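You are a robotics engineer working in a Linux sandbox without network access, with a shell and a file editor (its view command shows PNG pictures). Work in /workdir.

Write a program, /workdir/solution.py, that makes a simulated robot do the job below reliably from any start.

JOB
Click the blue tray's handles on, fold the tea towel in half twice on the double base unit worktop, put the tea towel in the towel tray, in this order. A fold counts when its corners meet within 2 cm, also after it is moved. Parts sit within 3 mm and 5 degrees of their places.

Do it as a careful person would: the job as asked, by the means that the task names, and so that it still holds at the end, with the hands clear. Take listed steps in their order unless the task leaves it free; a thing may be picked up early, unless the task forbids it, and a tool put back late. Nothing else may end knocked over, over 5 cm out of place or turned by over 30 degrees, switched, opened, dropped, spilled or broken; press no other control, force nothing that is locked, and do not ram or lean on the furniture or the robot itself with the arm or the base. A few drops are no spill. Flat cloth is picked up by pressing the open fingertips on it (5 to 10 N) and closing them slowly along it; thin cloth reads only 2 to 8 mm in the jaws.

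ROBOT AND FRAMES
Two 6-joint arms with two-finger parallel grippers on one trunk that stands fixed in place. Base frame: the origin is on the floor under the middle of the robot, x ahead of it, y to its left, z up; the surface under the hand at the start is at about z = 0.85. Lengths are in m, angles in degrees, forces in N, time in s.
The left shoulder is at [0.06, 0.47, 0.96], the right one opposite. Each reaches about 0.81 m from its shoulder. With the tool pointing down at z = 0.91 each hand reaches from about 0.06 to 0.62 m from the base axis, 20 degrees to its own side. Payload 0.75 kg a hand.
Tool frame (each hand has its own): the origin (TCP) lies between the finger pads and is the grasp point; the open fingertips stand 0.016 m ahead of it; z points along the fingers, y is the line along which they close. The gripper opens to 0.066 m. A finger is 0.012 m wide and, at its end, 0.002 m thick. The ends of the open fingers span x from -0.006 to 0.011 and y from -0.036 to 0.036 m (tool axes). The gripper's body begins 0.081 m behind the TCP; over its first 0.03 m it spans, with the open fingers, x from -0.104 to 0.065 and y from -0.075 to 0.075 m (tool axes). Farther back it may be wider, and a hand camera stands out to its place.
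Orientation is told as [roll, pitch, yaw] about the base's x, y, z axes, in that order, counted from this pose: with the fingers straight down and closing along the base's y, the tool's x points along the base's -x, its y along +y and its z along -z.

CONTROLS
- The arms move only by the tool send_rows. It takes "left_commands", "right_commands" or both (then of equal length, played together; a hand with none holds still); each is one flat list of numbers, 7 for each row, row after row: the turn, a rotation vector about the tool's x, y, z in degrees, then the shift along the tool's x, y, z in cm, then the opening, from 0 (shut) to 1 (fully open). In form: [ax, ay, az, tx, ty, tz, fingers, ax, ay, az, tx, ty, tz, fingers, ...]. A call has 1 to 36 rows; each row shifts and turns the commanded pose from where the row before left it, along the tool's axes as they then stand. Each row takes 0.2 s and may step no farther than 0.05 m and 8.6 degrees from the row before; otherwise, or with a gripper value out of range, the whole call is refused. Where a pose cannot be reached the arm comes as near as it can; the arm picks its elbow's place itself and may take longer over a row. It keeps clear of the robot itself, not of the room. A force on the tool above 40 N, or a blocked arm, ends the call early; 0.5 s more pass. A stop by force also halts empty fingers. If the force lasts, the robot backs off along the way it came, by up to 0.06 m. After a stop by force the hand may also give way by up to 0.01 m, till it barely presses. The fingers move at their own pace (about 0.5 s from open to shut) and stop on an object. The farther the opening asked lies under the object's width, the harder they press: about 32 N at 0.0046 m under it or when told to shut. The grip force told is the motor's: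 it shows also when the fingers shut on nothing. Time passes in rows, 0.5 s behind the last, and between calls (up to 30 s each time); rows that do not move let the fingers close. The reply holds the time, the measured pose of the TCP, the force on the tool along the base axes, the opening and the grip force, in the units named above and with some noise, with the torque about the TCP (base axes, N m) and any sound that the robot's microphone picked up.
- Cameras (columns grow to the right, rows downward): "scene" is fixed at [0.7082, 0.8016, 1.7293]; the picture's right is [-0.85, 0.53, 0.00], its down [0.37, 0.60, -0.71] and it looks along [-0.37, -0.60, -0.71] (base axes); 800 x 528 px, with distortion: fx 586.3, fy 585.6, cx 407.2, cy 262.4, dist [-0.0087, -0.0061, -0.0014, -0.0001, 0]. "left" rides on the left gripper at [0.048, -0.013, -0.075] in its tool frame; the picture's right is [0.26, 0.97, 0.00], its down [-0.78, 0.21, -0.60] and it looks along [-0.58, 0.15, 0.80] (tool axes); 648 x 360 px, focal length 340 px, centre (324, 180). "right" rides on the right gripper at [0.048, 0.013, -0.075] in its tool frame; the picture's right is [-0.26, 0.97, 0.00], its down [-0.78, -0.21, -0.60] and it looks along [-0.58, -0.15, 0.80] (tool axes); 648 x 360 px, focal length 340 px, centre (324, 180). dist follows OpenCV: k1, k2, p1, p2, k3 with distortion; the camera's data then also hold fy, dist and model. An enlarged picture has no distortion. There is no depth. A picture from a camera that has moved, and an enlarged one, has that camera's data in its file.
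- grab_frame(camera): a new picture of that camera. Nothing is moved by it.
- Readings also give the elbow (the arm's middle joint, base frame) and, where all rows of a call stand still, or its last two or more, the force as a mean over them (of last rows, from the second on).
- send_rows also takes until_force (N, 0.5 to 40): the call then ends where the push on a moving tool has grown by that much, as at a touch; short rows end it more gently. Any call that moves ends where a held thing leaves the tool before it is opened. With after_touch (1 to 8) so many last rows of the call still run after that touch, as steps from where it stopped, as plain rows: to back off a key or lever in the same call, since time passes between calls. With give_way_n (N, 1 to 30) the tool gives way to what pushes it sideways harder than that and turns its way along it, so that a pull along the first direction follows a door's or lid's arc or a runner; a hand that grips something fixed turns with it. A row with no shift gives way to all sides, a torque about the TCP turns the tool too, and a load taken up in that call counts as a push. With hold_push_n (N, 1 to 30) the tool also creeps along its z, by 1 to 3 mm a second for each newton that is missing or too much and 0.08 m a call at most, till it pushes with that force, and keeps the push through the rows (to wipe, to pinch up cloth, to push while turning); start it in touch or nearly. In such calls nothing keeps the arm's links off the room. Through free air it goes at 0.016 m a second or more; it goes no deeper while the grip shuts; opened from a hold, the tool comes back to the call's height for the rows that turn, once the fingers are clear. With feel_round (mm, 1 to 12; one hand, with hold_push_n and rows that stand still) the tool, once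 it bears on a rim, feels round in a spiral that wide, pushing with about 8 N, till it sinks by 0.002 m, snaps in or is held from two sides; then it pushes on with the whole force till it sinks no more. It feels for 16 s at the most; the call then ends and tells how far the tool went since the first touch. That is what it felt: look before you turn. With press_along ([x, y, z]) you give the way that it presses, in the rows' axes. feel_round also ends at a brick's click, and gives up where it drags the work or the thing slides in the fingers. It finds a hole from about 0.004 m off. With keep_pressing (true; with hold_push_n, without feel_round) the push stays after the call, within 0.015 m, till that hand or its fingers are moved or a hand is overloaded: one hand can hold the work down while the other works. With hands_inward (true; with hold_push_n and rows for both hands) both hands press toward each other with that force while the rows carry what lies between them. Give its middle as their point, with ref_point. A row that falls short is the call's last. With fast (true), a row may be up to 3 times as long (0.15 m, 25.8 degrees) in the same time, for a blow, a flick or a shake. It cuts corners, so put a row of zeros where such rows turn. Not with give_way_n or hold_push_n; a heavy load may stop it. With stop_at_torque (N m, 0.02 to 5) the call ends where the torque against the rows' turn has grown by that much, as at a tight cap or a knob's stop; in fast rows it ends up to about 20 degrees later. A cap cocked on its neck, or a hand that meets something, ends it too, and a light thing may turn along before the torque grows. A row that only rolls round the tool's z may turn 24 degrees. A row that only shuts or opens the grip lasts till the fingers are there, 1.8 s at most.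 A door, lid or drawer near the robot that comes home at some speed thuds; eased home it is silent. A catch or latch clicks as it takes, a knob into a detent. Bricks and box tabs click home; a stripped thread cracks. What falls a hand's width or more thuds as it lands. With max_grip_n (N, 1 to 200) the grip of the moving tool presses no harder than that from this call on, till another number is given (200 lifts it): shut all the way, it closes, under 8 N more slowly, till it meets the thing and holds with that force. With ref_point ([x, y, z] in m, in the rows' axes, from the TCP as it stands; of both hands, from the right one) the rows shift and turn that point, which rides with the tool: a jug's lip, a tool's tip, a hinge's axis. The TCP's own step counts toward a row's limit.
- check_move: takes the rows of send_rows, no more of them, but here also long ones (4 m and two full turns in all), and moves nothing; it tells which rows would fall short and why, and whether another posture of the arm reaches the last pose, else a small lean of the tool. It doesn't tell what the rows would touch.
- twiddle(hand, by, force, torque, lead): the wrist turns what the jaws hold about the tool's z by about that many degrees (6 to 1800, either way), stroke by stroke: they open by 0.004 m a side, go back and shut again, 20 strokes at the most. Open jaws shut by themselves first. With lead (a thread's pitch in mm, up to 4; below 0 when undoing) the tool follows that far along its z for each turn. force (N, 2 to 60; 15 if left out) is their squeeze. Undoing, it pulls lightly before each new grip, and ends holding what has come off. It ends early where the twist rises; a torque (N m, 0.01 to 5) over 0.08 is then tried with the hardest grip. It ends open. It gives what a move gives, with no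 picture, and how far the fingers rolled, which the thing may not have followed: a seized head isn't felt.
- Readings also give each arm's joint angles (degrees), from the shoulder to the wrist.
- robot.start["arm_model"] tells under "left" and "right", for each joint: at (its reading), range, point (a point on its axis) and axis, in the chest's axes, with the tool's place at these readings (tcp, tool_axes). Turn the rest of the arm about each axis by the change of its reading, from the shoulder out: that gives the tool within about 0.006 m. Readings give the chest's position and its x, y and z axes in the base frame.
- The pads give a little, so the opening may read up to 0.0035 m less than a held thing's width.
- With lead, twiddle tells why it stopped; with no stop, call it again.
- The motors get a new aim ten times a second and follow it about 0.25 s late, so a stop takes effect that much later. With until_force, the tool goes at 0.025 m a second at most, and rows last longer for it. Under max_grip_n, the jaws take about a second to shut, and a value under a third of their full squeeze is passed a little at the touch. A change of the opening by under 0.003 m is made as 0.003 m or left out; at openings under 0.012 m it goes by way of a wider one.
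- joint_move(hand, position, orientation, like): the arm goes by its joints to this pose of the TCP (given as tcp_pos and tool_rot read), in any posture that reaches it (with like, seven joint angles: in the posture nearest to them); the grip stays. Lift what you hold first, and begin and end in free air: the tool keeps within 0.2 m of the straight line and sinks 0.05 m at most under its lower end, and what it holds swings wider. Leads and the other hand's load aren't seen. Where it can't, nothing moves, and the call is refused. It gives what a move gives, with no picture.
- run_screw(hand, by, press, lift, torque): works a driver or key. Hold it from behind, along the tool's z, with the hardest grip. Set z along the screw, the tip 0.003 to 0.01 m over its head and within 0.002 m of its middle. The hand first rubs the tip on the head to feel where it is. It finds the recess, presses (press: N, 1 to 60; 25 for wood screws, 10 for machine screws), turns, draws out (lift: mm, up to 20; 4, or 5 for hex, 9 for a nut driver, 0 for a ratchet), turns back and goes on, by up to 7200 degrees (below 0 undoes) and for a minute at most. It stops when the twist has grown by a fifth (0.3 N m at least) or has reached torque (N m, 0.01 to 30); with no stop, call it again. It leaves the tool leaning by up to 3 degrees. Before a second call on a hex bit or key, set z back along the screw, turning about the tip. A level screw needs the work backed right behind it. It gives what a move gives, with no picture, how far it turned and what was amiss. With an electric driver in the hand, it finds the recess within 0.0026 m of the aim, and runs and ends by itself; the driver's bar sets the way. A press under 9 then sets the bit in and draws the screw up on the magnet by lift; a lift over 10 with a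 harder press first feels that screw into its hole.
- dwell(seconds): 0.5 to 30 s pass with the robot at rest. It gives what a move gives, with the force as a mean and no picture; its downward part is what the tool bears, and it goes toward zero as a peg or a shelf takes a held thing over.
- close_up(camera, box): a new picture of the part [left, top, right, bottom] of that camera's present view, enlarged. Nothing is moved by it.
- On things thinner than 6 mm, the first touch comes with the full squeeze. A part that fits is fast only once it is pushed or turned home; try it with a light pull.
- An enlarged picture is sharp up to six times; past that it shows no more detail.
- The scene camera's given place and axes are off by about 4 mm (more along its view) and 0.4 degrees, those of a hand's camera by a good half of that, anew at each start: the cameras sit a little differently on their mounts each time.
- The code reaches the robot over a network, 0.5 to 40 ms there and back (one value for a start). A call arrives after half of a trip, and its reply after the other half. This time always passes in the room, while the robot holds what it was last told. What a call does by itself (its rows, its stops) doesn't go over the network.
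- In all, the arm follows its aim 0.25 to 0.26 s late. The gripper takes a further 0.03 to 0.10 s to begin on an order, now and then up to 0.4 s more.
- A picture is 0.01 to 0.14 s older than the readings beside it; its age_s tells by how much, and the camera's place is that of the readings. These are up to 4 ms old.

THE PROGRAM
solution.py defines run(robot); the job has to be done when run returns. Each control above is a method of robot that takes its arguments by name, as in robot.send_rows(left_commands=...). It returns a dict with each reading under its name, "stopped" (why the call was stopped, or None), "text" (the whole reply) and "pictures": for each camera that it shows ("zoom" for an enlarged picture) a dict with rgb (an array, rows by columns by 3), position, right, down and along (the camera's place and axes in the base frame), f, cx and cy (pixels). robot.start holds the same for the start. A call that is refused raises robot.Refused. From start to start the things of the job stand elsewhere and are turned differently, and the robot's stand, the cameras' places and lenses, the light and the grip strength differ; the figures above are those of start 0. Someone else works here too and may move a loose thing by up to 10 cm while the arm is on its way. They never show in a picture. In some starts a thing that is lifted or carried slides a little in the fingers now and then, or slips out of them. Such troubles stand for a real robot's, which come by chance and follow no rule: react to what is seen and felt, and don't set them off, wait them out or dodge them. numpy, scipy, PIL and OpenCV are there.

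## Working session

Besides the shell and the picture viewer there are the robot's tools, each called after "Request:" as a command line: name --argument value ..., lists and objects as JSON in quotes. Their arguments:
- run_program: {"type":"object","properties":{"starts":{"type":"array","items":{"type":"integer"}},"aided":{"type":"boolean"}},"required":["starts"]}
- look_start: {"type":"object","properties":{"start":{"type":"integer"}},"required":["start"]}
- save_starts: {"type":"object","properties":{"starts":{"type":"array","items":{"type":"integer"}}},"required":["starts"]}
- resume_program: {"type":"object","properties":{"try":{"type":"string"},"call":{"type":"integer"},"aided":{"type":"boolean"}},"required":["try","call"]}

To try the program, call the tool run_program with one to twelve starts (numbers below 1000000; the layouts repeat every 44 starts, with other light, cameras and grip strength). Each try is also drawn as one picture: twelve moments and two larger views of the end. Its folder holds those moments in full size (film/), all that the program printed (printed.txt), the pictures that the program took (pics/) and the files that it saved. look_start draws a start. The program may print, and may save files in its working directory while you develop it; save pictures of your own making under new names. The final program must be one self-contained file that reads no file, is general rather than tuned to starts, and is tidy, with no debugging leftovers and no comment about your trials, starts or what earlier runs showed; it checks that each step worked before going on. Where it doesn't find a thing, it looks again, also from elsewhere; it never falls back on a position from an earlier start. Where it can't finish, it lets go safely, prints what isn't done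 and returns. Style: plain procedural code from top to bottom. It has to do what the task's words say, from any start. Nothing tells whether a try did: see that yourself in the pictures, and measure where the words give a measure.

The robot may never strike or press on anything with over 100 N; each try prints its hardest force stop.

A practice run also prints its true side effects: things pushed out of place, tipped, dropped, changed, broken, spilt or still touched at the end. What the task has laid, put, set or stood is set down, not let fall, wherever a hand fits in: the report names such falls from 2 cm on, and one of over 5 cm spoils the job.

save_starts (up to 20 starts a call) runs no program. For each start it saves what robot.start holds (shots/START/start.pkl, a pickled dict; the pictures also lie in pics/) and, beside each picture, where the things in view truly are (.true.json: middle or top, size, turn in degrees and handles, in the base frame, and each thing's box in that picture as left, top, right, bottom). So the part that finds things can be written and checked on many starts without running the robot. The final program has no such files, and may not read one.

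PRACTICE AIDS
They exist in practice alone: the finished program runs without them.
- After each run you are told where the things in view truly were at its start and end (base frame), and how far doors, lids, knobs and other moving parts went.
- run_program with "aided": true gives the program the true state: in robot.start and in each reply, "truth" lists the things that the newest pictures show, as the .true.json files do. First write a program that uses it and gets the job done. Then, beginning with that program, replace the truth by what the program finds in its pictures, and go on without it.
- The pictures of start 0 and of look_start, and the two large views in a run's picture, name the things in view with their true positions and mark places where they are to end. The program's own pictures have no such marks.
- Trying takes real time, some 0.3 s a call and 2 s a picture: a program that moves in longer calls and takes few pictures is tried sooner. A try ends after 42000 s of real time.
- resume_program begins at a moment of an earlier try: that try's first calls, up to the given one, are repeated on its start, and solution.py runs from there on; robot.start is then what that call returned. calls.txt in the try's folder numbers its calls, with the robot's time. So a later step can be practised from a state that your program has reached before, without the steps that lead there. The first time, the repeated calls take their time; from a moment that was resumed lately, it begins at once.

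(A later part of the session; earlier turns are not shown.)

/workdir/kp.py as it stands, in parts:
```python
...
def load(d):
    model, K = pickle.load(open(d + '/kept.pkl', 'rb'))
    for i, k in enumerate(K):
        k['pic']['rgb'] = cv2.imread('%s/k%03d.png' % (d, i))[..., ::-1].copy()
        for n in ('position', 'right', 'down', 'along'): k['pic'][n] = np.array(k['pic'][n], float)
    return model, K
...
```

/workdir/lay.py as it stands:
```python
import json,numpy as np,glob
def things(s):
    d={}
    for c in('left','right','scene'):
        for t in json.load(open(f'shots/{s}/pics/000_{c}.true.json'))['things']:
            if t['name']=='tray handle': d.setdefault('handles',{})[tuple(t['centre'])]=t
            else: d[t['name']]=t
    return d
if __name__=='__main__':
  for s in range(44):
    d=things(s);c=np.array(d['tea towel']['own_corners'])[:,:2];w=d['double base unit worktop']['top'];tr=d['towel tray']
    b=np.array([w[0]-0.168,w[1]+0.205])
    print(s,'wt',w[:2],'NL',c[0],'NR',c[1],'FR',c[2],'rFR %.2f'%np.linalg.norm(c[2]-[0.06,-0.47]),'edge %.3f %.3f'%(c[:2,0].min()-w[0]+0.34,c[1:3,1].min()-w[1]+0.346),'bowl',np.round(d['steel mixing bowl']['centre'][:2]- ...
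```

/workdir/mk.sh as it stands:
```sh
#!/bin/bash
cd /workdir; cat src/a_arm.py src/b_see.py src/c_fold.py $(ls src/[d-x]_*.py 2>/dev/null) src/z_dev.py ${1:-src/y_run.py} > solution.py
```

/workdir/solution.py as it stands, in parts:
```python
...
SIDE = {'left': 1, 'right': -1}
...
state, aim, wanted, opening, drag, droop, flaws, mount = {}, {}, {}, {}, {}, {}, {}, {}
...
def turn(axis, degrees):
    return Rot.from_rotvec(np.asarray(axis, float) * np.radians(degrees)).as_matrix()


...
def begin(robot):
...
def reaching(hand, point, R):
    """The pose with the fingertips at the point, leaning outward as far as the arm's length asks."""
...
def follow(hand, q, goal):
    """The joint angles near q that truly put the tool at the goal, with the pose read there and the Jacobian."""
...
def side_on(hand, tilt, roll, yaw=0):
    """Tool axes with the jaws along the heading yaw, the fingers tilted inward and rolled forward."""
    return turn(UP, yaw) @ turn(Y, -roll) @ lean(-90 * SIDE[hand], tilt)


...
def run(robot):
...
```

```bash
cd /workdir && cat dry.py && nproc && free -g
```

```text
"""Kinematic dry run: no physics, checks reach and row limits."""
import pickle,sys,os,json,numpy as np,importlib
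from scipy.spatial.transform import Rotation as Rot
import lay
class Refused(Exception): pass
def inverse(S,h,p,R,q):
    q=S.follow(h,q,(p,R))[0];lim=np.array(S.state['arm_model'][h]['range'])
    P,Rq,_=S.forward(h,q)
    if np.linalg.norm(P-p)>1e-3 or (q<lim[:,0]-1e-6).any() or (q>lim[:,1]+1e-6).any(): return None
    return q
class Dry:
    Refused=Refused
    def __init__(s,start,S):
        s.S=S;s.start=pickle.load(open(f'/workdir/shots/{start%44}/start.pkl','rb'));os.chdir('/workdir');s.start['truth']=list(v for k,v in lay.things(start%44).items() if k!='handles')+list(lay.things(start%44).get('handles',{}).values())
        s.r={k:v for k,v in s.start.items() if k not in('pictures',)};s.r['stopped']=None;s.r['text']='';s.n=0
    def send_rows(s,**k):
        S=s.S;s.n+=1;s.r['text']=''
        for h in S.HANDS:
            if h+'_commands' not in k: continue
            p=np.array(s.r[h+'_tcp_pos']);R=Rot.from_euler('xyz',s.r[h+'_tool_rot'],degrees=True).as_matrix()@S.DOWN;q=s.r[h+'_joint angles']
            rows=np.reshape(k[h+'_commands'],(-1,7));assert len(rows)<=36
            for i,row in enumerate(rows):
                if np.linalg.norm(row[:3])>8.6 or np.linalg.norm(row[3:6])>5 or not 0<=row[6]<=1: print('ROW LIMIT',s.n,h,row)
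                p=p+R@row[3:6]/100;R=R@Rot.from_rotvec(row[:3],degrees=True).as_matrix()
                q2=inverse(S,h,p,R,q)
                if q2 is None or q2[3]>168: print('UNREACHABLE call',s.n,h,'row',i,p.round(3),None if q2 is None else q2.round(0))
                else:
                    if abs(q2[5])<11: print('SINGULAR call',s.n,h,'row',i,p.round(3),q2.round(0))
                    q=q2
            s.r[h+'_tcp_pos']=list(p);s.r[h+'_tool_rot']=list(Rot.from_matrix(R@S.DOWN).as_euler('xyz',degrees=True));s.r[h+'_joint angles']=list(q)
        s.r['time']+=0.5+0.2*len(rows)
        return dict(s.r)
    def grab_frame(s,**k): return dict(s.r,pictures=s.start['pictures'])
    def close_up(s,**k): return dict(s.r,pictures={'zoom':s.start['pictures']['scene']})
if __name__=='__main__':
    for st in map(int,sys.argv[1:]):
        import solution;importlib.reload(solution);rb=Dry(st,solution)
        os.makedirs(f'/tmp/d_start{st}',exist_ok=True);os.chdir(f'/tmp/d_start{st}');print('--',st);solution.run(rb);print('calls',rb.n,'t',rb.r['time'])
2
               total        used        free      shared  buff/cache   available
Mem:               3           0           3           0           0           3
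Swap:              0           0           0
```

```bash
cd /workdir && cat lay.py && python3 -c "
import lay,json
t=lay.things(0)
for k,v in t.items(): print(k, json.dumps(v)[:400])
import pickle
s=pickle.load(open('shots/0/start.pkl','rb'))
print(s['arm_model']['left'])
"; cat dry2.py | head -50
```

```text
import json,numpy as np,glob
def things(s):
    d={}
    for c in('left','right','scene'):
        for t in json.load(open(f'shots/{s}/pics/000_{c}.true.json'))['things']:
            if t['name']=='tray handle': d.setdefault('handles',{})[tuple(t['centre'])]=t
            else: d[t['name']]=t
    return d
if __name__=='__main__':
  for s in range(44):
    d=things(s);c=np.array(d['tea towel']['own_corners'])[:,:2];w=d['double base unit worktop']['top'];tr=d['towel tray']
    b=np.array([w[0]-0.168,w[1]+0.205])
    print(s,'wt',w[:2],'NL',c[0],'NR',c[1],'FR',c[2],'rFR %.2f'%np.linalg.norm(c[2]-[0.06,-0.47]),'edge %.3f %.3f'%(c[:2,0].min()-w[0]+0.34,c[1:3,1].min()-w[1]+0.346),'bowl',np.round(d['steel mixing bowl']['centre'][:2]-b,2) if 'steel mixing bowl' in d else '-','tray',tr['centre'][:2],tr['yaw'])
towel tray {"name": "towel tray", "centre": [0.385, -0.274, 0.876], "size": [0.276, 0.21, 0.052], "yaw": -87.0, "tilt": 0, "foot_top_z": [0.85, 0.902], "box": [218, 152, 343, 245]}
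import sys,os,importlib,numpy as np
from dry import Dry
import solution as S
for st in map(int,sys.argv[1:]):
    importlib.reload(S);rb=Dry(st,S);G={}
    def snap(robot,tag,P,w=330):
        L=sys._getframe(1).f_locals;UP=S.UP
        y=np.array([0,1,0]);x=np.array([1,0,0])
        if tag=='half1':
            s=L['start'];G['c']=np.array([s+.17*y,s-.19*y,s-.198*y,s+.165*y])
        if tag=='overhang':
            s=np.array([L['near']-.02,L['edge']+.2,.85]);G['c']=np.array([s+.18*y,s-.18*y,s-.198*y+.3*x,s+.165*y+.3*x])
        if tag=='FOLD1' and 'over' in L: G['c']=G['c'][[3,2,2,3]]
        if tag=='TURNED':
            e=L['end'];u=L['s'] if 's' in L else x;n=np.cross(u,UP);C=e+.181*u+.075*n*(1 if 'over' in L else -1);G['c']=np.array([C+.181*u,C-.181*u,C-.181*u,C+.181*u])
        if tag=='half2':
            q=L['start'];a=np.cross(L['n'],UP);G['c']=np.array([q-.075*a]*4)
        return G.get('c')
    S.snap=snap
    os.makedirs(f'/tmp/d_start{st}',exist_ok=True);os.chdir(f'/tmp/d_start{st}');print('--',st);S.run(rb);print('calls',rb.n,'t',rb.r['time'])Traceback (most recent call last):
  File "<string>", line 4, in <module>
    for k,v in t.items(): print(k, json.dumps(v)[:400])
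                                   ~~~~~~~~~~^^^
    return _default_encoder.encode(obj)
           ~~~~~~~~~~~~~~~~~~~~~~~^^^^^
    chunks = self.iterencode(o, _one_shot=True)
    return _iterencode(o, 0)
TypeError: keys must be str, int, float, bool or None, not tuple
```

```bash
cd /workdir && python3 -c "
import lay,json
t=lay.things(0)
for k,v in t.items(): print(k, str(v)[:500])
import pickle
s=pickle.load(open('shots/0/start.pkl','rb'))
print(s['arm_model']['left'])
"; cat vis.py
```

```text
towel tray {'name': 'towel tray', 'centre': [0.385, -0.274, 0.876], 'size': [0.276, 0.21, 0.052], 'yaw': -87.0, 'tilt': 0, 'foot_top_z': [0.85, 0.902], 'box': [218, 152, 343, 245]}
handles {(0.372, -0.219, 0.877): {'name': 'tray handle', 'centre': [0.372, -0.219, 0.877], 'size': [0.02, 0.053, 0.047], 'yaw': -91.0, 'tilt': 0, 'foot_top_z': [0.854, 0.9], 'box': [283, 194, 307, 218]}, (0.377, -0.309, 0.877): {'name': 'tray handle', 'centre': [0.377, -0.309, 0.877], 'size': [0.02, 0.053, 0.047], 'yaw': -83.0, 'tilt': 0, 'foot_top_z': [0.854, 0.9], 'box': [265, 174, 290, 198]}}
tea towel {'name': 'tea towel', 'centre': [0.467, 0.098, 0.851], 'corners': [[0.611, -0.084, 0.852], [0.606, 0.28, 0.851], [0.305, 0.292, 0.855], [0.31, -0.071, 0.854]], 'top_z': 0.856, 'own_corners': [[0.305, 0.292, 0.855], [0.31, -0.071, 0.854], [0.611, -0.084, 0.852], [0.606, 0.28, 0.851]], 'lies_open': 1.0, 'box': [216, 239, 432, 425]}
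double base unit worktop {'name': 'double base unit worktop', 'top': [0.598, 0.235, 0.85], 'size': [0.692, 0.68], 'yaw': -90.0}
cloth tray {'name': 'cloth tray', 'top': [0.385, -0.274, 0.854], 'size': [0.23, 0.204], 'yaw': -87.0}
kettle switch {'name': 'kettle switch', 'centre': [0.6, -0.319, 0.888], 'handles': [[0.595, -0.32, 0.892]], 'moves': 'turns', 'axis': [0.17, -0.99, 0.0], 'pivot': [0.639, -0.312, 0.888], 'now': 0.0, 'shut_open': [0.0, 14.0], 'box': [167, 205, 189, 219]}
mug {'name': 'mug', 'centre': [0.59, -0.49, 0.897], 'size': [0.116, 0.078, 0.095], 'yaw': -120.0, 'tilt': 0, 'foot_top_z': [0.85, 0.945], 'handles': [[0.563, -0.536, 0.905]], 'box': [138, 144, 183, 196]}
kettle lid {'name': 'kettle lid', 'centre': [0.709, -0.303, 1.065], 'handles': [[0.714, -0.288, 1.088]], 'moves': 'turns', 'axis': [0.94, -0.34, 0.0], 'pivot': [0.689, -0.358, 1.065], 'now': -0.0, 'shut_open': [0.0, 82.0], 'box': [71, 145, 135, 182]}
electric kettle {'name': 'electric kettle', 'centre': [0.699, -0.33, 0.964], 'size': [0.219, 0.156, 0.196], 'yaw': -110.0, 'tilt': 0, 'foot_top_z': [0.866, 1.062], 'handles': [[0.667, -0.417, 0.979]], 'box': [72, 138, 174, 265]}
kettle base {'name': 'kettle base', 'centre': [0.71, -0.3, 0.861], 'size': [0.179, 0.179, 0.023], 'yaw': -110.0, 'tilt': 0, 'foot_top_z': [0.85, 0.873], 'box': [91, 218, 181, 275]}
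tumbler {'name': 'tumbler', 'centre': [0.62, -0.65, 0.896], 'size': [0.08, 0.078, 0.092], 'yaw': -90.0, 'tilt': 0, 'foot_top_z': [0.85, 0.942], 'box': [112, 116, 153, 163]}
{'at': [62.5, 31.1, 0.0, 44.2, 0.07, 105.99, 62.2], 'range': [[-175.0, 175.0], [-104.0, 70.0], [0.0, 0.0], [2.0, 178.0], [-175.0, 175.0], [-105.0, 126.0], [-175.0, 175.0]], 'point': [[0.06, 0.47, -0.0481], [0.06, 0.47, 0.0], [0.06, 0.47, 0.0], [0.1551, 0.2873, 0.2261], [0.2444, 0.1157, 0.2769], [0.2891, 0.0299, 0.3022], [0.2879, 0.032, 0.1975]], 'axis': [[0.0, 0.0, -1.0], [0.887, 0.4618, 0.0], [0.0, 0.0, 0.0], [0.887, 0.4618, 0.0], [-0.4467, 0.858, -0.2537], [0.8871, 0.4615, -0.0012], [0.0115, -0.0195, 0.9997]], 'slides': [False, False, False, False, False, False, False], 'tcp': [0.2869, 0.0338, 0.1026], 'tool_axes': [[-0.9999, 0.0047, 0.0108], [0.0049, 0.9998, 0.0195], [-0.0107, 0.0195, -0.9998]]}
import numpy as np, cv2, json
from PIL import Image
from scipy.spatial.transform import Rotation as Rot
from scipy.ndimage import map_coordinates
def load(path):
    j=json.load(open(path[:-4]+'.json'))
    p={k:(np.array(v) if isinstance(v,list) else v) for k,v in j.items()}
    p['rgb']=np.array(Image.open(path).convert('RGB'));return p
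def T(R,p):
    M=np.eye(4);M[:3,:3]=R;M[:3,3]=p;return M
def camT(pic):
    R=np.array([pic['right'],pic['down'],pic['along']]).T
    u,_,v=np.linalg.svd(R)
    return T(u@v,pic['position'])
def Rz(d): return Rot.from_euler('z',d,degrees=True).as_matrix()
def app(M,P): return P@M[:3,:3].T+M[:3,3]
def pix(pic,Pc):
    z=np.maximum(Pc[...,2],1e-3)
    return np.stack([pic['cx']+pic['f']*Pc[...,0]/z,pic['cy']+pic.get('fy',pic['f'])*Pc[...,1]/z],-1)-0.5
def box(x0,x1,y0,y1,z0,z1): return np.array([[x,y,z] for x in(x0,x1) for y in(y0,y1) for z in(z0,z1)])
def rrect(a,b,r,z):
    t=np.linspace(0,np.pi/2,5)
    return np.array([[sx*(a-r+r*np.cos(u)),sy*(b-r+r*np.sin(u)),z] for sx in(1,-1) for sy in(1,-1) for u in t])
def tray_parts(s):
    a,b,r,h,lx,ly,lt,lb,tx,tw,tl,tt,ins=s
    parts=[np.vstack([rrect(a,b,r,h),rrect(a-ins,b-ins,r,0.001)])]
    for g in(1,-1):
        parts.append(box(g*(a-0.002),g*lx,-ly,ly,lb,lt))
        parts.append(np.vstack([box(g*tx-tw,g*tx+tw,-tl,tl,lt,tt-0.003),box(g*tx-tw+0.0015,g*tx+tw-0.0015,-tl+0.0015,tl-0.0015,tt,tt)]))
    return parts
def handle_parts(s):
    w,l,h,u,top,r,bend=s
    parts=[box(-w,w,-l,l,0,h)]
    zc=top-r
    path=[(u,h)]+[(u-bend+bend*np.cos(t),zc-bend+bend*np.sin(t)) for t in np.linspace(0,np.pi/2,4)]
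    path=path+[(-y,z) for y,z in path[::-1]]
    ang=np.r_[0,np.linspace(0,np.pi/2,4),np.linspace(np.pi/2,np.pi,4),np.pi]
    t=np.linspace(0,2*np.pi,12,endpoint=False)
    rings=[np.c_[r*np.sin(t),y+r*np.cos(t)*np.cos(a),z+r*np.cos(t)*np.sin(a)] for (y,z),a in zip(path,ang)]
    return parts+[np.vstack(rings[i:i+2]) for i in range(len(rings)-1)]
def outline(parts,eye,step):
    """returns index triples & weights so that the shape can be varied"""
    allp=np.vstack(parts);z=allp.mean(0)-eye
    if eye[2]>allp[:,2].max()+0.02: z=np.array([0,0,-1.])
    z=z/np.linalg.norm(z);x=np.cross(z,[0.31,0.77,0.1]);x/=np.linalg.norm(x);y=np.cross(z,x)
    fl=lambda P:np.c_[(P-eye)@x,(P-eye)@y]/((P-eye)@z)[:,None]*1000
    hulls=[];off=0
    for p in parts:
        q=fl(p).astype(np.float32);i=cv2.convexHull(q,returnPoints=False)[:,0];hulls.append((i+off,q[i]));off+=len(p)
    A,B,W,K=[],[],[],[]
    for k,(i,q) in enumerate(hulls):
        for a,b in zip(i,np.roll(i,-1)):
            L=np.linalg.norm(allp[a]-allp[b]);n=int(L/step+0.5)
            if n:A+=[a]*n;B+=[b]*n;W+=list((np.arange(n)+.5)/n);K+=[k]*n
    A,B,W,K=map(np.array,(A,B,W,K))
    P=allp[A]*(1-W[:,None])+allp[B]*W[:,None];Q=fl(P);keep=np.ones(len(P),bool)
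    for k,(i,q) in enumerate(hulls):
        e=np.roll(q,-1,0)-q;e/=np.linalg.norm(e,axis=1,keepdims=True)+1e-9
        d=e[None,:,0]*(Q[:,None,1]-q[None,:,1])-e[None,:,1]*(Q[:,None,0]-q[None,:,0])
        keep&=~((d.min(1)>0.0)&(K!=k))
    return A[keep],B[keep],W[keep]
def blueness(c): return (c[...,2]-c[...,0])/(c[...,2]+c[...,0]+25)
def find_edges(pic,uv,n,reach,kind):
    img=pic.setdefault('sm',cv2.GaussianBlur(pic['rgb'].astype(np.float32),(0,0),0.7))
    s=np.arange(-reach-3,reach+3.01,0.5)
    g=(uv[:,None]+s[None,:,None]*n[:,None]).astype(np.float32)
    pr=cv2.remap(img,g[...,0],g[...,1],cv2.INTER_LINEAR,borderMode=cv2.BORDER_REPLICATE)
    inn,out=pr[:,:-12],pr[:,12:]
    gr=np.linalg.norm(pr[:,7:-5]-pr[:,5:-7],axis=2)
    bi,bo=blueness(inn),blueness(out)
    if kind=='tray': ok=(bi>0.3)&(bi-bo>0.15)&(out.max(2)>50)
    else: ok=(bo>0.3)&(bo-bi>0.15)&(inn.max(2)>60)
    pk=np.zeros_like(ok);pk[:,1:-1]=(gr[:,1:-1]>=gr[:,:-2])&(gr[:,1:-1]>gr[:,2:])
    ss=s[6:-6];sc=np.where(ok&pk&(gr>6),np.sqrt(gr)*np.exp(-0.5*(ss/reach)**2),0)
    k=sc.argmax(1);r=np.arange(len(k));good=sc[r,k]>0;k=np.clip(k,1,len(ss)-2)
    a,b,c=gr[r,k-1],gr[r,k],gr[r,k+1]
    return ss[k]+0.25*(a-c)/np.minimum(a-2*b+c,-1e-6)*good,good
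def match(pic,parts,M,reach,kind,step):
    eye=np.linalg.inv(M)[:3,3];A,B,W=outline(parts,eye,step);V=np.vstack(parts)
    P=V[A]*(1-W[:,None])+V[B]*W[:,None];Pc=app(M,P)
    uv=pix(pic,Pc);t=pix(pic,app(M,P+(V[B]-V[A])*0.01))-uv;t/=np.linalg.norm(t,axis=1,keepdims=True)+1e-12
    n=np.c_[t[:,1],-t[:,0]];H,Wd=pic['rgb'].shape[:2]
    ins=(Pc[:,2]>0.02)&(uv[:,0]>3)&(uv[:,0]<Wd-4)&(uv[:,1]>3)&(uv[:,1]<H-4)
    A,B,W,uv,n,P=A[ins],B[ins],W[ins],uv[ins],n[ins],P[ins]
    if not len(A): return A,B,W,uv,n,P
    d,good=find_edges(pic,uv,n,reach,kind)
    return A[good],B[good],W[good],(uv+d[:,None]*n)[good],n[good],P[good]
def fit(pic,parts,M,kind,reaches=(30,20,12,8,5,3,3),sig=(0.1,0.03),step=0.002):
    M0=M.copy();piv=np.vstack(parts).mean(0)
    for reach in reaches:
        A,B,W,q,n,P=match(pic,parts,M,reach,kind,step)
        if len(P)<8: return M,0,9
        for it in range(4):
            Pc=app(M,P);r=((q-pix(pic,Pc))*n).sum(1)
            gp=np.c_[n,-(n*Pc[:,:2]).sum(1)/Pc[:,2]]*pic['f']/Pc[:,2:]
            J=np.c_[np.cross(Pc,gp),gp]
            sc=max(0.5,reach/6);w=1/(1+(r/sc)**2)/sc**2/4
            D=M@np.linalg.inv(M0);e=np.r_[Rot.from_matrix(D[:3,:3]).as_rotvec(),D[:3,3]]
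            Lm=np.diag(np.repeat(1/np.array(sig)**2,3))
            x=np.linalg.solve(J.T@(J*w[:,None])+Lm,J.T@(w*r)-Lm@e)
            M=T(Rot.from_rotvec(x[:3]).as_matrix(),x[3:])@M
    return M,int((np.abs(r)<1.5).sum()),float(np.median(np.abs(r)))
def draw(pic,items,scale=1):
    im=cv2.resize(pic['rgb'],None,fx=scale,fy=scale,interpolation=cv2.INTER_CUBIC)
    for parts,M,col in items:
        A,B,W=outline(parts,np.linalg.inv(M)[:3,3],0.0015);V=np.vstack(parts)
        Pc=app(M,V[A]*(1-W[:,None])+V[B]*W[:,None])
        for u,v in (pix(pic,Pc[Pc[:,2]>0.02])+.5)*scale-.5:
            if abs(u)<5000 and abs(v)<5000: cv2.circle(im,(int(round(u)),int(round(v))),1 if scale>1 else 0,col,-1)
    return im
```

View /workdir/start0/pics/000_scene.png

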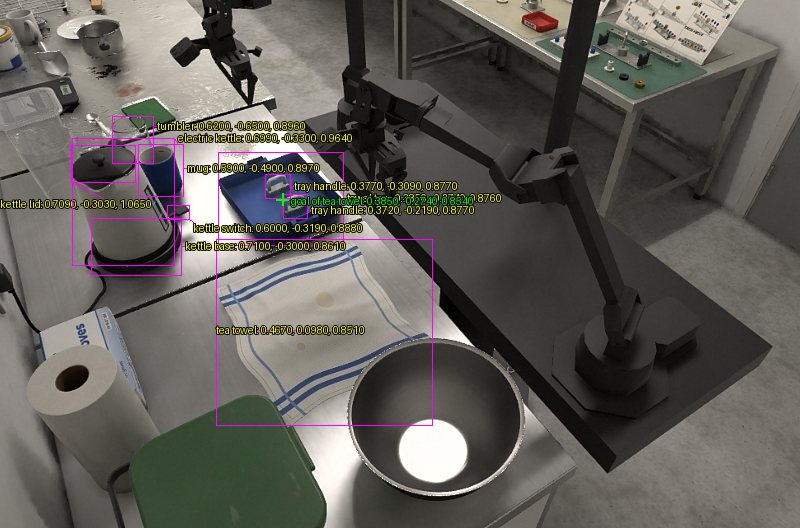

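```bash
cd /workdir && cat > dry.py <<'EOF'
"""Kinematic dry run: no physics, checks reach, row limits and clearances."""
import pickle,sys,os,json,numpy as np,importlib,traceback
from scipy.spatial.transform import Rotation as Rot
from scipy.spatial import cKDTree
import lay
class Refused(Exception): pass
def inverse(S,h,p,R,q):
    q,read,J=S.follow(h,np.array(q,float),(p,R));lim=np.array(S.state['arm_model'][h]['range'])
    if np.linalg.norm(read[0]-p)>1e-3 or (q<lim[:,0]-1e-6).any() or (q>lim[:,1]+1e-6).any(): return None
    return q
def grid(*r,s=0.012): return np.stack(np.meshgrid(*[np.linspace(a,b,max(2,int((b-a)/s)+1)) for a,b in r]),-1).reshape(-1,3)
BODY=np.vstack([grid((-.025,.025),(-.075,.075),(-.115,-.081)),grid((.02,.065),(-.03,.03),(-.11,-.065)),grid((-.112,-.03),(-.04,.04),(-.135,-.08)),grid((-.035,.035),(-.035,.035),(-.24,-.11))])
def cloud(p,R,g):
    f=[[x*(1 if z>-.02 else 2),s*(g*.033+(0.003 if z>-0.01 else 0.015)),z] for s in(1,-1) for x in(-.006,.011) for z in np.linspace(-.08,.0155,9)]
    return np.vstack([BODY,f])@R.T+p
class Dry:
    Refused=Refused
    def __init__(s,start,S):
        os.chdir('/workdir');s.S=S;s.start=pickle.load(open(f'/workdir/shots/{start%44}/start.pkl','rb'));s.T=lay.things(start%44)
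        s.start['truth']=list(v for k,v in s.T.items() if k!='handles')+list(s.T.get('handles',{}).values())
        s.r={k:v for k,v in s.start.items() if k not in('pictures',)};s.r['stopped']=None;s.r['text']='';s.n=0;s.g={'left':1,'right':1};s.worst={}
        w=np.array(s.T['double base unit worktop']['top']);s.w=w
        s.bowl=w[:2]+[-0.168,0.205];s.caddy=w[:2]+[0.132,0.195];s.roll=w[:2]+[0.252,-0.035];s.kettle=w[:2]+[0.10,-0.565]
        t=s.T['towel tray'];s.tray=np.array(t['centre']),S.turn(S.UP,t['yaw'])
    def note(s,kind,d,lim):
        if d<lim:
            k=(kind,s.where)
            s.worst[k]=min(s.worst.get(k,9),d)
    def send_rows(s,**k):
        S=s.S;s.n+=1;s.r['text']=''
        s.where='/'.join('%s:%d'%(f.name,f.lineno) for f in traceback.extract_stack() if f.filename.endswith('solution.py') and f.name not in('send','play','move','run','jaws')) or 'run'
        cur={h:[np.array(s.r[h+'_tcp_pos']),Rot.from_euler('xyz',s.r[h+'_tool_rot'],degrees=True).as_matrix()@S.DOWN,np.array(s.r[h+'_joint angles'])] for h in S.HANDS}
        rows={h:np.reshape(k[h+'_commands'],(-1,7)) for h in S.HANDS if h+'_commands' in k};n=len(list(rows.values())[0]);assert n<=36
        for i in range(n):
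            for h in rows:
                row=rows[h][i];p,R,q=cur[h]
                if np.linalg.norm(row[:3])>8.6 or np.linalg.norm(row[3:6])>5 or not 0<=row[6]<=1: print('ROW LIMIT',s.where,h,row)
                p=p+R@row[3:6]/100;R=R@Rot.from_rotvec(row[:3],degrees=True).as_matrix();s.g[h]=row[6]
                q2=inverse(S,h,p,R,q)
                if q2 is None or q2[3]>168: s.note('UNREACHABLE '+h,-1,0)
                else: s.note('singular '+h,abs(q2[5])/1000,0.011);q=q2
                cur[h]=[p,R,q]
            C={h:cloud(*cur[h][:2],s.g[h]) for h in S.HANDS}
            s.note('hands',cKDTree(C['left']).query(C['right'])[0].min(),0.02)
            for h in rows:
                c=C[h]
                for name,ctr,r,top in(('bowl',s.bowl,0.125,0.974),('caddy',s.caddy,0.12,1.045),('roll',s.roll,0.06,1.08),('kettle',s.kettle,0.09,1.09)):
                    rr=r if name!='bowl' else 0.125*np.sqrt(np.clip(0.25+0.75*(c[:,2]-0.85)/0.124,0.01,1))
                    s.note(name+' '+h,np.maximum(np.linalg.norm(c[:,:2]-ctr,axis=1)-rr,c[:,2]-top).min(),0.02)
                if 'handle' not in s.where and 'tray' not in s.where:
                    l=(c-s.tray[0])@s.tray[1];s.note('tray '+h,np.minimum(np.max([np.abs(l[:,0])-.118,np.abs(l[:,1])-.105,c[:,2]-.89],0),np.max([np.abs(l[:,0])-.138,np.abs(l[:,1])-.03,c[:,2]-.937],0)).min(),0.02)
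                b=c[:len(BODY)];s.note('top '+h,np.maximum(b[:,2]-0.85,s.w[0]-0.34-b[:,0]).min(),0.015)
        for h in rows:
            p,R,q=cur[h];s.r[h+'_tcp_pos']=list(p);s.r[h+'_tool_rot']=list(Rot.from_matrix(R@S.DOWN).as_euler('xyz',degrees=True));s.r[h+'_joint angles']=list(q);s.r[h+'_grip_width']=max(0.002,s.g[h]*0.066)
        s.r['time']+=0.5+0.2*n
        return dict(s.r)
    def grab_frame(s,**k): return dict(s.r,pictures=s.start['pictures'])
    def close_up(s,**k): return dict(s.r,pictures={'zoom':s.start['pictures']['scene']})
def stub(S):
    S.keep=lambda *a:None;S.locate=lambda view,layer,*a:(layer,1.);S.match_stripes=lambda p,c,*a:(c,1.);S.finger_mount=lambda h,p:S.mount[h];S.FRICTION=S.FRICTION*0;S.STIFF=S.STIFF*1e3
if __name__=='__main__':
    for st in map(int,sys.argv[1:]):
        os.chdir('/workdir');import solution;importlib.reload(solution);rb=Dry(st,solution);stub(solution)
        if hasattr(solution,'dry_stub'): solution.dry_stub(rb)
        os.makedirs(f'/tmp/d_start{st}',exist_ok=True);os.chdir(f'/tmp/d_start{st}');solution.run(rb);print('--',st,'calls',rb.n,'t %.0f'%rb.r['time'])
        for (kind,where),d in rb.worst.items(): print('    %s %.0f %s'%(kind,d*1000,where))
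EOF
./mk.sh && time python3 dry.py 0 7 14 33
```

```text
-- 0 calls 42 t 94
    hands 17 calibrate:458
    bowl left 6 slide:506
    bowl left 6 slide:507
    tray right 18 slide:507
    bowl left 15 slide:511
    bowl left -3 fold_once:619/carry_over:574
    bowl left -6 fold_once:629/lay_down:584
    bowl left -1 fold_once:629/lay_down:585
    bowl left 5 fold_once:629/lay_down:588
    bowl left 8 fold_once:629/lay_down:590
    tray right 19 fold_once:629/lay_down:590
    tray right 7 slide:511
    hands 12 slide:511
    hands 11 slide:518
    hands 1 park:238
    tray right 17 fold_again:662/scoop:537
    tray right 19 fold_again:662/scoop:539
    tray right 20 fold_again:662/scoop:543
    tray right 20 fold_again:662/scoop:546
    tray right 20 fold_again:669/carry_over:574
    top left 3 fold_again:679/lay_down:590
-- 7 calls 42 t 98
    hands 11 calibrate:458
    bowl left 1 calibrate:458
    bowl left 1 slide:506
    bowl left 19 slide:507
    bowl left -6 fold_once:619/carry_over:574
    tray right 12 fold_once:619/carry_over:574
    bowl left -14 fold_once:629/lay_down:584
    tray right 16 fold_once:629/lay_down:584
    bowl left -12 fold_once:629/lay_down:585
    bowl left -11 fold_once:629/lay_down:588
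    bowl left -10 fold_once:629/lay_down:590
    bowl left -6 fold_once:629/lay_down:592
    bowl left 10 fold_once:630/park:238
    hands 1 slide:511
    hands 2 slide:518
    hands 1 park:238
    singular left 10 fold_again:669/carry_over:574
    bowl left 13 fold_again:669/carry_over:574
    bowl left -6 fold_again:679/lay_down:584
    top left 11 fold_again:679/lay_down:584
    bowl left -15 fold_again:679/lay_down:585
    top left -10 fold_again:679/lay_down:585
    bowl left -13 fold_again:679/lay_down:588
    top left -10 fold_again:679/lay_down:588
    bowl left -10 fold_again:679/lay_down:590
    top left -39 fold_again:679/lay_down:590
    top right 4 fold_again:679/lay_down:590
    bowl left 7 fold_again:679/lay_down:592
    top left -122 fold_again:679/lay_down:592
    top right 8 fold_again:679/lay_down:592
    UNREACHABLE left -1000 fold_again:679/lay_down:592
    UNREACHABLE left -1000 fold_again:680/park:238
    top left -119 fold_again:680/park:238
    bowl left -32 fold_again:680/park:238
-- 14 calls 42 t 95
    tray right 6 calibrate:458
    bowl left 14 slide:506
    tray right -1 slide:506
    tray right -5 slide:507
    tray right -13 slide:511
    tray right 9 fold_once:619/carry_over:574
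    bowl left -0 fold_once:619/carry_over:574
    bowl left 3 fold_once:629/lay_down:584
    tray right 2 fold_once:629/lay_down:584
    bowl left 6 fold_once:629/lay_down:585
    tray right -2 fold_once:629/lay_down:585
    bowl left 11 fold_once:629/lay_down:588
    tray right -2 fold_once:629/lay_down:588
    bowl left 15 fold_once:629/lay_down:590
    tray right -5 fold_once:629/lay_down:590
    tray right 6 fold_once:629/lay_down:592
    hands 8 slide:511
    tray left 16 slide:511
    hands 8 slide:518
    tray left 16 slide:518
    hands 1 park:238
    singular left 10 fold_again:669/carry_over:574
    tray right 18 fold_again:669/carry_over:574
    tray right 9 fold_again:679/lay_down:584
    tray right 5 fold_again:679/lay_down:585
    tray right 10 fold_again:679/lay_down:588
    tray right 5 fold_again:679/lay_down:590
    top left 13 fold_again:679/lay_down:590
-- 33 calls 42 t 99
    hands 11 calibrate:458
    bowl left 11 calibrate:458
    bowl left 3 slide:506
    bowl left 3 slide:507
    tray right 16 slide:507
    bowl left 6 slide:511
    tray right 16 slide:511
    bowl left -7 fold_once:619/carry_over:574
    tray right 11 fold_once:619/carry_over:574
    bowl left -6 fold_once:629/lay_down:584
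    tray right 13 fold_once:629/lay_down:584
    bowl left -5 fold_once:629/lay_down:585
    bowl left -3 fold_once:629/lay_down:588
    bowl left -5 fold_once:629/lay_down:590
    tray right 20 fold_once:629/lay_down:590
    bowl left 4 fold_once:629/lay_down:592
    bowl left 8 fold_once:630/park:238
    hands 2 slide:511
    hands 2 slide:518
    hands 1 park:238
    singular left 10 fold_again:669/carry_over:574
    bowl left 13 fold_again:669/carry_over:574
    bowl left -6 fold_again:679/lay_down:584
    top left 11 fold_again:679/lay_down:584
    bowl left -15 fold_again:679/lay_down:585
    top left -10 fold_again:679/lay_down:585
    bowl left -13 fold_again:679/lay_down:588
    top left -10 fold_again:679/lay_down:588
    bowl left -10 fold_again:679/lay_down:590
    top left -39 fold_again:679/lay_down:590
    top right 4 fold_again:679/lay_down:590
    bowl left 7 fold_again:679/lay_down:592
    top left -122 fold_again:679/lay_down:592
    top right 8 fold_again:679/lay_down:592
    UNREACHABLE left -1000 fold_again:679/lay_down:592
    UNREACHABLE left -1000 fold_again:680/park:238
    top left -119 fold_again:680/park:238
    bowl left -31 fold_again:680/park:238
real	0m12.534s
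user	0m12.574s
sys	0m0.060s
```

```bash
cd /workdir && python3 -c "
import lay,numpy as np
rows=[]
for s in range(44):
    d=lay.things(s);w=d['double base unit worktop']['top'];t=d['towel tray'];c=np.array(d['tea towel']['own_corners'])
    a=np.radians(t['yaw']);R=np.array([[np.cos(a),-np.sin(a)],[np.sin(a),np.cos(a)]]);T=np.array(t['centre'][:2])
    seats=np.array([[.128,0],[-.128,0]])@R.T+T;k=np.array([[.118,.105],[-.118,.105],[.118,-.105],[-.118,-.105]])@R.T+T
    se=seats[seats[:,1].argmax()]
    rows.append((w[0],w[1],s,c[:,1].mean()-w[1],c[:,0].mean()-w[0]+.34,se[0]-w[0]+.34,se[1]-w[1]+.346,k[:,1].max()-w[1]+.346,k[:,0].min()-w[0]+.34,t['yaw'], d.get('steel mixing bowl',{}).get('centre')))
for r in sorted(rows): print('w %.3f %.3f s%-2d towel y-wy %.3f x-edge %.3f | seat x-edge %.3f y-redge %.3f rim y-redge %.3f rim x-edge %.3f yaw %.0f bowl %s'%r)
"
```

```text
w 0.598 0.135 s29 towel y-wy -0.127 x-edge 0.176 | seat x-edge 0.124 y-redge -0.048 rim y-redge -0.054 rim x-edge 0.011 yaw -92 bowl [0.43, 0.34, 0.912]
w 0.598 0.185 s15 towel y-wy -0.141 x-edge 0.206 | seat x-edge 0.145 y-redge -0.046 rim y-redge -0.045 rim x-edge 0.015 yaw -96 bowl [0.43, 0.39, 0.912]
w 0.598 0.185 s21 towel y-wy -0.134 x-edge 0.178 | seat x-edge 0.131 y-redge -0.056 rim y-redge -0.061 rim x-edge 0.013 yaw -93 bowl [0.43, 0.39, 0.912]
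w 0.598 0.185 s26 towel y-wy -0.152 x-edge 0.158 | seat x-edge 0.140 y-redge -0.038 rim y-redge -0.044 rim x-edge 0.035 yaw -88 bowl [0.43, 0.39, 0.912]
w 0.598 0.185 s31 towel y-wy -0.135 x-edge 0.199 | seat x-edge 0.127 y-redge -0.039 rim y-redge -0.049 rim x-edge 0.022 yaw -90 bowl [0.43, 0.39, 0.912]
w 0.598 0.185 s39 towel y-wy -0.142 x-edge 0.183 | seat x-edge 0.038 y-redge -0.106 rim y-redge -0.004 rim x-edge 0.031 yaw 171 bowl [0.43, 0.39, 0.912]
w 0.598 0.185 s42 towel y-wy -0.129 x-edge 0.213 | seat x-edge 0.134 y-redge -0.071 rim y-redge -0.077 rim x-edge 0.021 yaw -92 bowl [0.43, 0.39, 0.912]
w 0.598 0.235 s0  towel y-wy -0.131 x-edge 0.200 | seat x-edge 0.120 y-redge -0.035 rim y-redge -0.040 rim x-edge 0.016 yaw -87 bowl None
w 0.598 0.235 s1  towel y-wy -0.141 x-edge 0.157 | seat x-edge 0.138 y-redge -0.062 rim y-redge -0.068 rim x-edge 0.033 yaw -88 bowl None
w 0.598 0.235 s2  towel y-wy -0.129 x-edge 0.212 | seat x-edge 0.137 y-redge -0.067 rim y-redge -0.063 rim x-edge -0.001 yaw -98 bowl [0.43, 0.44, 0.912]
w 0.598 0.235 s3  towel y-wy -0.129 x-edge 0.202 | seat x-edge 0.148 y-redge -0.027 rim y-redge -0.035 rim x-edge 0.039 yaw -91 bowl None
w 0.598 0.235 s4  towel y-wy -0.141 x-edge 0.165 | seat x-edge 0.119 y-redge -0.038 rim y-redge -0.046 rim x-edge 0.010 yaw -91 bowl None
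w 0.598 0.235 s5  towel y-wy -0.136 x-edge 0.207 | seat x-edge 0.125 y-redge -0.053 rim y-redge -0.061 rim x-edge 0.016 yaw -91 bowl None
w 0.598 0.235 s6  towel y-wy -0.131 x-edge 0.182 | seat x-edge 0.129 y-redge -0.031 rim y-redge -0.036 rim x-edge 0.025 yaw -87 bowl [0.43, 0.44, 0.912]
w 0.598 0.235 s8  towel y-wy -0.141 x-edge 0.183 | seat x-edge 0.146 y-redge -0.033 rim y-redge -0.026 rim x-edge 0.004 yaw -99 bowl None
w 0.598 0.235 s9  towel y-wy -0.133 x-edge 0.227 | seat x-edge 0.117 y-redge -0.046 rim y-redge -0.049 rim x-edge 0.013 yaw -86 bowl [0.43, 0.44, 0.912]
w 0.598 0.235 s10 towel y-wy -0.133 x-edge 0.205 | seat x-edge 0.163 y-redge -0.027 rim y-redge -0.035 rim x-edge 0.054 yaw -91 bowl None
w 0.598 0.235 s12 towel y-wy -0.132 x-edge 0.205 | seat x-edge 0.121 y-redge -0.051 rim y-redge -0.056 rim x-edge 0.017 yaw -87 bowl [0.43, 0.44, 0.912]
w 0.598 0.235 s17 towel y-wy -0.141 x-edge 0.201 | seat x-edge 0.134 y-redge -0.070 rim y-redge -0.075 rim x-edge 0.030 yaw -87 bowl [0.43, 0.44, 0.912]
w 0.598 0.235 s18 towel y-wy -0.130 x-edge 0.217 | seat x-edge 0.123 y-redge -0.048 rim y-redge -0.049 rim x-edge 0.019 yaw -85 bowl None
w 0.598 0.235 s20 towel y-wy -0.129 x-edge 0.195 | seat x-edge 0.141 y-redge -0.054 rim y-redge -0.055 rim x-edge 0.015 yaw -95 bowl None
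w 0.598 0.235 s22 towel y-wy -0.135 x-edge 0.205 | seat x-edge 0.140 y-redge -0.101 rim y-redge -0.111 rim x-edge 0.035 yaw -90 bowl [0.43, 0.44, 0.912]
w 0.598 0.235 s23 towel y-wy -0.125 x-edge 0.190 | seat x-edge -0.016 y-redge -0.141 rim y-redge -0.039 rim x-edge -0.020 yaw 172 bowl [0.43, 0.44, 0.912]
w 0.598 0.235 s24 towel y-wy -0.130 x-edge 0.161 | seat x-edge 0.122 y-redge -0.032 rim y-redge -0.040 rim x-edge 0.017 yaw -89 bowl [0.43, 0.44, 0.912]
w 0.598 0.235 s25 towel y-wy -0.141 x-edge 0.183 | seat x-edge 0.267 y-redge -0.149 rim y-redge -0.044 rim x-edge 0.019 yaw -179 bowl None
w 0.598 0.235 s28 towel y-wy -0.128 x-edge 0.221 | seat x-edge 0.124 y-redge -0.059 rim y-redge -0.069 rim x-edge 0.019 yaw -90 bowl [0.43, 0.44, 0.912]
w 0.598 0.235 s30 towel y-wy -0.127 x-edge 0.161 | seat x-edge 0.128 y-redge -0.027 rim y-redge -0.033 rim x-edge 0.015 yaw -92 bowl None
w 0.598 0.235 s34 towel y-wy -0.134 x-edge 0.224 | seat x-edge 0.126 y-redge -0.047 rim y-redge -0.053 rim x-edge 0.021 yaw -88 bowl [0.43, 0.44, 0.912]
w 0.598 0.235 s35 towel y-wy -0.152 x-edge 0.208 | seat x-edge 0.304 y-redge -0.150 rim y-redge -0.045 rim x-edge 0.058 yaw 0 bowl None
w 0.598 0.235 s36 towel y-wy -0.144 x-edge 0.226 | seat x-edge 0.149 y-redge -0.056 rim y-redge -0.062 rim x-edge 0.036 yaw -92 bowl None
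w 0.598 0.235 s37 towel y-wy -0.136 x-edge 0.199 | seat x-edge 0.116 y-redge -0.029 rim y-redge -0.037 rim x-edge 0.011 yaw -89 bowl None
w 0.598 0.235 s38 towel y-wy -0.137 x-edge 0.171 | seat x-edge 0.125 y-redge -0.056 rim y-redge -0.064 rim x-edge 0.016 yaw -91 bowl None
w 0.598 0.285 s14 towel y-wy -0.141 x-edge 0.183 | seat x-edge 0.155 y-redge -0.015 rim y-redge -0.020 rim x-edge 0.051 yaw 93 bowl None
w 0.598 0.285 s16 towel y-wy -0.135 x-edge 0.164 | seat x-edge 0.113 y-redge -0.129 rim y-redge -0.125 rim x-edge 0.011 yaw 98 bowl [0.43, 0.49, 0.912]
w 0.648 0.135 s7  towel y-wy -0.122 x-edge 0.170 | seat x-edge 0.142 y-redge -0.031 rim y-redge -0.041 rim x-edge 0.037 yaw -90 bowl [0.48, 0.34, 0.912]
w 0.648 0.135 s32 towel y-wy -0.145 x-edge 0.203 | seat x-edge 0.162 y-redge -0.025 rim y-redge -0.033 rim x-edge 0.057 yaw -89 bowl [0.48, 0.34, 0.912]
w 0.648 0.135 s33 towel y-wy -0.138 x-edge 0.248 | seat x-edge 0.146 y-redge -0.039 rim y-redge -0.044 rim x-edge 0.028 yaw -93 bowl [0.48, 0.34, 0.912]
w 0.648 0.135 s40 towel y-wy -0.129 x-edge 0.209 | seat x-edge 0.119 y-redge -0.072 rim y-redge -0.080 rim x-edge 0.014 yaw -89 bowl [0.48, 0.34, 0.912]
w 0.648 0.185 s11 towel y-wy -0.139 x-edge 0.238 | seat x-edge 0.113 y-redge -0.048 rim y-redge -0.045 rim x-edge 0.010 yaw -83 bowl [0.48, 0.39, 0.912]
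w 0.648 0.185 s13 towel y-wy -0.146 x-edge 0.203 | seat x-edge 0.140 y-redge -0.058 rim y-redge -0.064 rim x-edge 0.035 yaw -88 bowl [0.48, 0.39, 0.912]
w 0.648 0.185 s27 towel y-wy -0.138 x-edge 0.163 | seat x-edge 0.116 y-redge -0.083 rim y-redge -0.082 rim x-edge 0.012 yaw -84 bowl [0.48, 0.39, 0.912]
w 0.648 0.185 s43 towel y-wy -0.126 x-edge 0.206 | seat x-edge 0.130 y-redge -0.066 rim y-redge -0.072 rim x-edge 0.017 yaw -92 bowl [0.48, 0.39, 0.912]
w 0.648 0.235 s19 towel y-wy -0.145 x-edge 0.206 | seat x-edge 0.141 y-redge -0.054 rim y-redge -0.062 rim x-edge 0.036 yaw -89 bowl None
w 0.648 0.235 s41 towel y-wy -0.144 x-edge 0.205 | seat x-edge 0.139 y-redge -0.089 rim y-redge -0.085 rim x-edge 0.001 yaw 82 bowl None
```

```bash
cd /workdir && cat > clr.py <<'EOF'
import sys,os,importlib,numpy as np,dry
import solution as S
from dry import Dry,cloud
def clear(rb,h,pose,g=0.1):
    c=cloud(*pose,g);rr=0.125*np.sqrt(np.clip(0.25+0.75*(c[:,2]-0.85)/0.124,0.01,1))
    b=np.maximum(np.linalg.norm(c[:,:2]-rb.bowl,axis=1)-rr,c[:,2]-0.974).min()
    l=(c-rb.tray[0])@rb.tray[1];t=np.minimum(np.max([np.abs(l[:,0])-.118,np.abs(l[:,1])-.105,c[:,2]-.89],0),np.max([np.abs(l[:,0])-.138,np.abs(l[:,1])-.03,c[:,2]-.937],0)).min()
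    return min(b,t)
for st in (29,26,0,3,14,7,32,11,19,39):
    rb=Dry(st,S);S.begin(rb);c=np.array(rb.T['tea towel']['own_corners']);y=c[:,1].mean();e=rb.w[0]-.34
    out=[]
    for dy in (0,-0.02):
        for h,tilts in(('left',(0,-10,-20)),('right',(18,10,0))):
            for t in tilts:
                yy=y+dy+(0.1735-0.015 if h=='left' else -0.19+0.015);m=9
                for x,z in((0.2,0.075),(0.23,0.04),(0.25,0.015),(0.262,0.005),(0.292,0.008)):
                    p=S.reaching(h,np.array([e+x,yy,0.85+z]),S.side_on(h,t,0));m=min(m,clear(rb,h,p))
                    if x==0.262: z_=p[1][:,2];tl=np.degrees(np.arcsin(-S.SIDE[h]*z_[1]));rl=np.degrees(np.arctan2(z_[0],-z_[2]))
                out.append('%3.0f(%3.0f,%2.0f)'%(m*1000,tl,rl))
            out.append('|')
    print('%2d'%st,rb.w[:2],' '.join(out))
EOF
python3 clr.py
```

```text
29 [0.598 0.135]  -4( -0, 0)   6( -9, 2)  17(-15, 7) |  23( 18, 0)  34( 10, 0)  44(  0, 0) |  11( -0, 0)  24( -7, 4)  33(-13,10) |  20( 18, 0)  26( 10, 0)  43(  0, 0) |
26 [0.598 0.185]  16( -0, 0)  30(-10,-0)  47(-18, 3) |  13( 18, 0)  18( 10, 0)  24(  0, 0) |  33( -0, 0)  48( -9, 1)  63(-16, 6) |  11( 18, 0)  17( 10, 0)  18(  0, 0) |
 0 [0.598 0.235]  -4( -0, 0)   9(-10,-0)  25(-20,-0) |  22( 18, 0)  22( 14, 4)  25(  8, 9) |  14( -0, 0)  29(-10,-0)  45(-20,-0) |  23( 18, 0)  25( 11, 2)  18(  5, 7) |
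 3 [0.598 0.235]  -4( -0, 0)   7(-10,-0)  23(-20,-0) |  10( 18, 1)  17( 14, 4)  19(  8, 9) |  12( -0, 0)  27(-10,-0)  43(-20,-0) |   9( 18, 0)   5( 12, 2)  10(  6, 7) |
14 [0.598 0.285]   6( -0, 0)  20(-10,-0)  36(-20,-0) |  -6( 23, 5)  -9( 18, 9)  -6( 13,14) |  25( -0, 0)  39(-10,-0)  53(-20,-0) |  -2( 20, 3)  -4( 16, 7)  -7( 10,11) |
 7 [0.648 0.135]  -8(  4, 6)  -1( -4,11)   3(-11,16) |  17( 18, 0)  24( 12, 3)  30(  4, 7) |   1(  5, 9)  10( -2,13)  20( -9,18) |  13( 18, 0)  14( 10, 1)  23(  3, 5) |
32 [0.648 0.135]   3(  5, 9)  13( -2,13)  23( -8,18) |   3( 18, 0)   8( 10, 1)  10(  3, 5) |  16(  7,11)  28(  0,16)  40( -6,21) |   3( 18, 0)   9( 10, 0)  10(  1, 3) |
11 [0.648 0.185]   4(  1, 3)  14( -6, 7)  25(-14,12) |  18( 20, 3)  24( 14, 6)  24(  7,11) |  22(  3, 5)  31( -5, 9)  42(-12,14) |  21( 19, 1)  24( 13, 4)  24(  5, 9) |
19 [0.648 0.235]  10( -0, 0)  23( -9, 2)  38(-17, 6) |   5( 24, 8)   8( 18,11)  14( 12,16) |  28(  0, 0)  41( -8, 4)  55(-16, 8) |   6( 22, 6)   4( 16, 9)  11( 10,14) |
39 [0.598 0.185]   6( -0, 0)  20(-10,-0)  36(-19, 2) |  23( 18, 0)  31( 10, 0)  38(  1, 2) |  25( -0, 0)  39(-10,-0)  53(-17, 5) |  10( 18, 0)  16( 10, 0)  22(  0, 0) |
```

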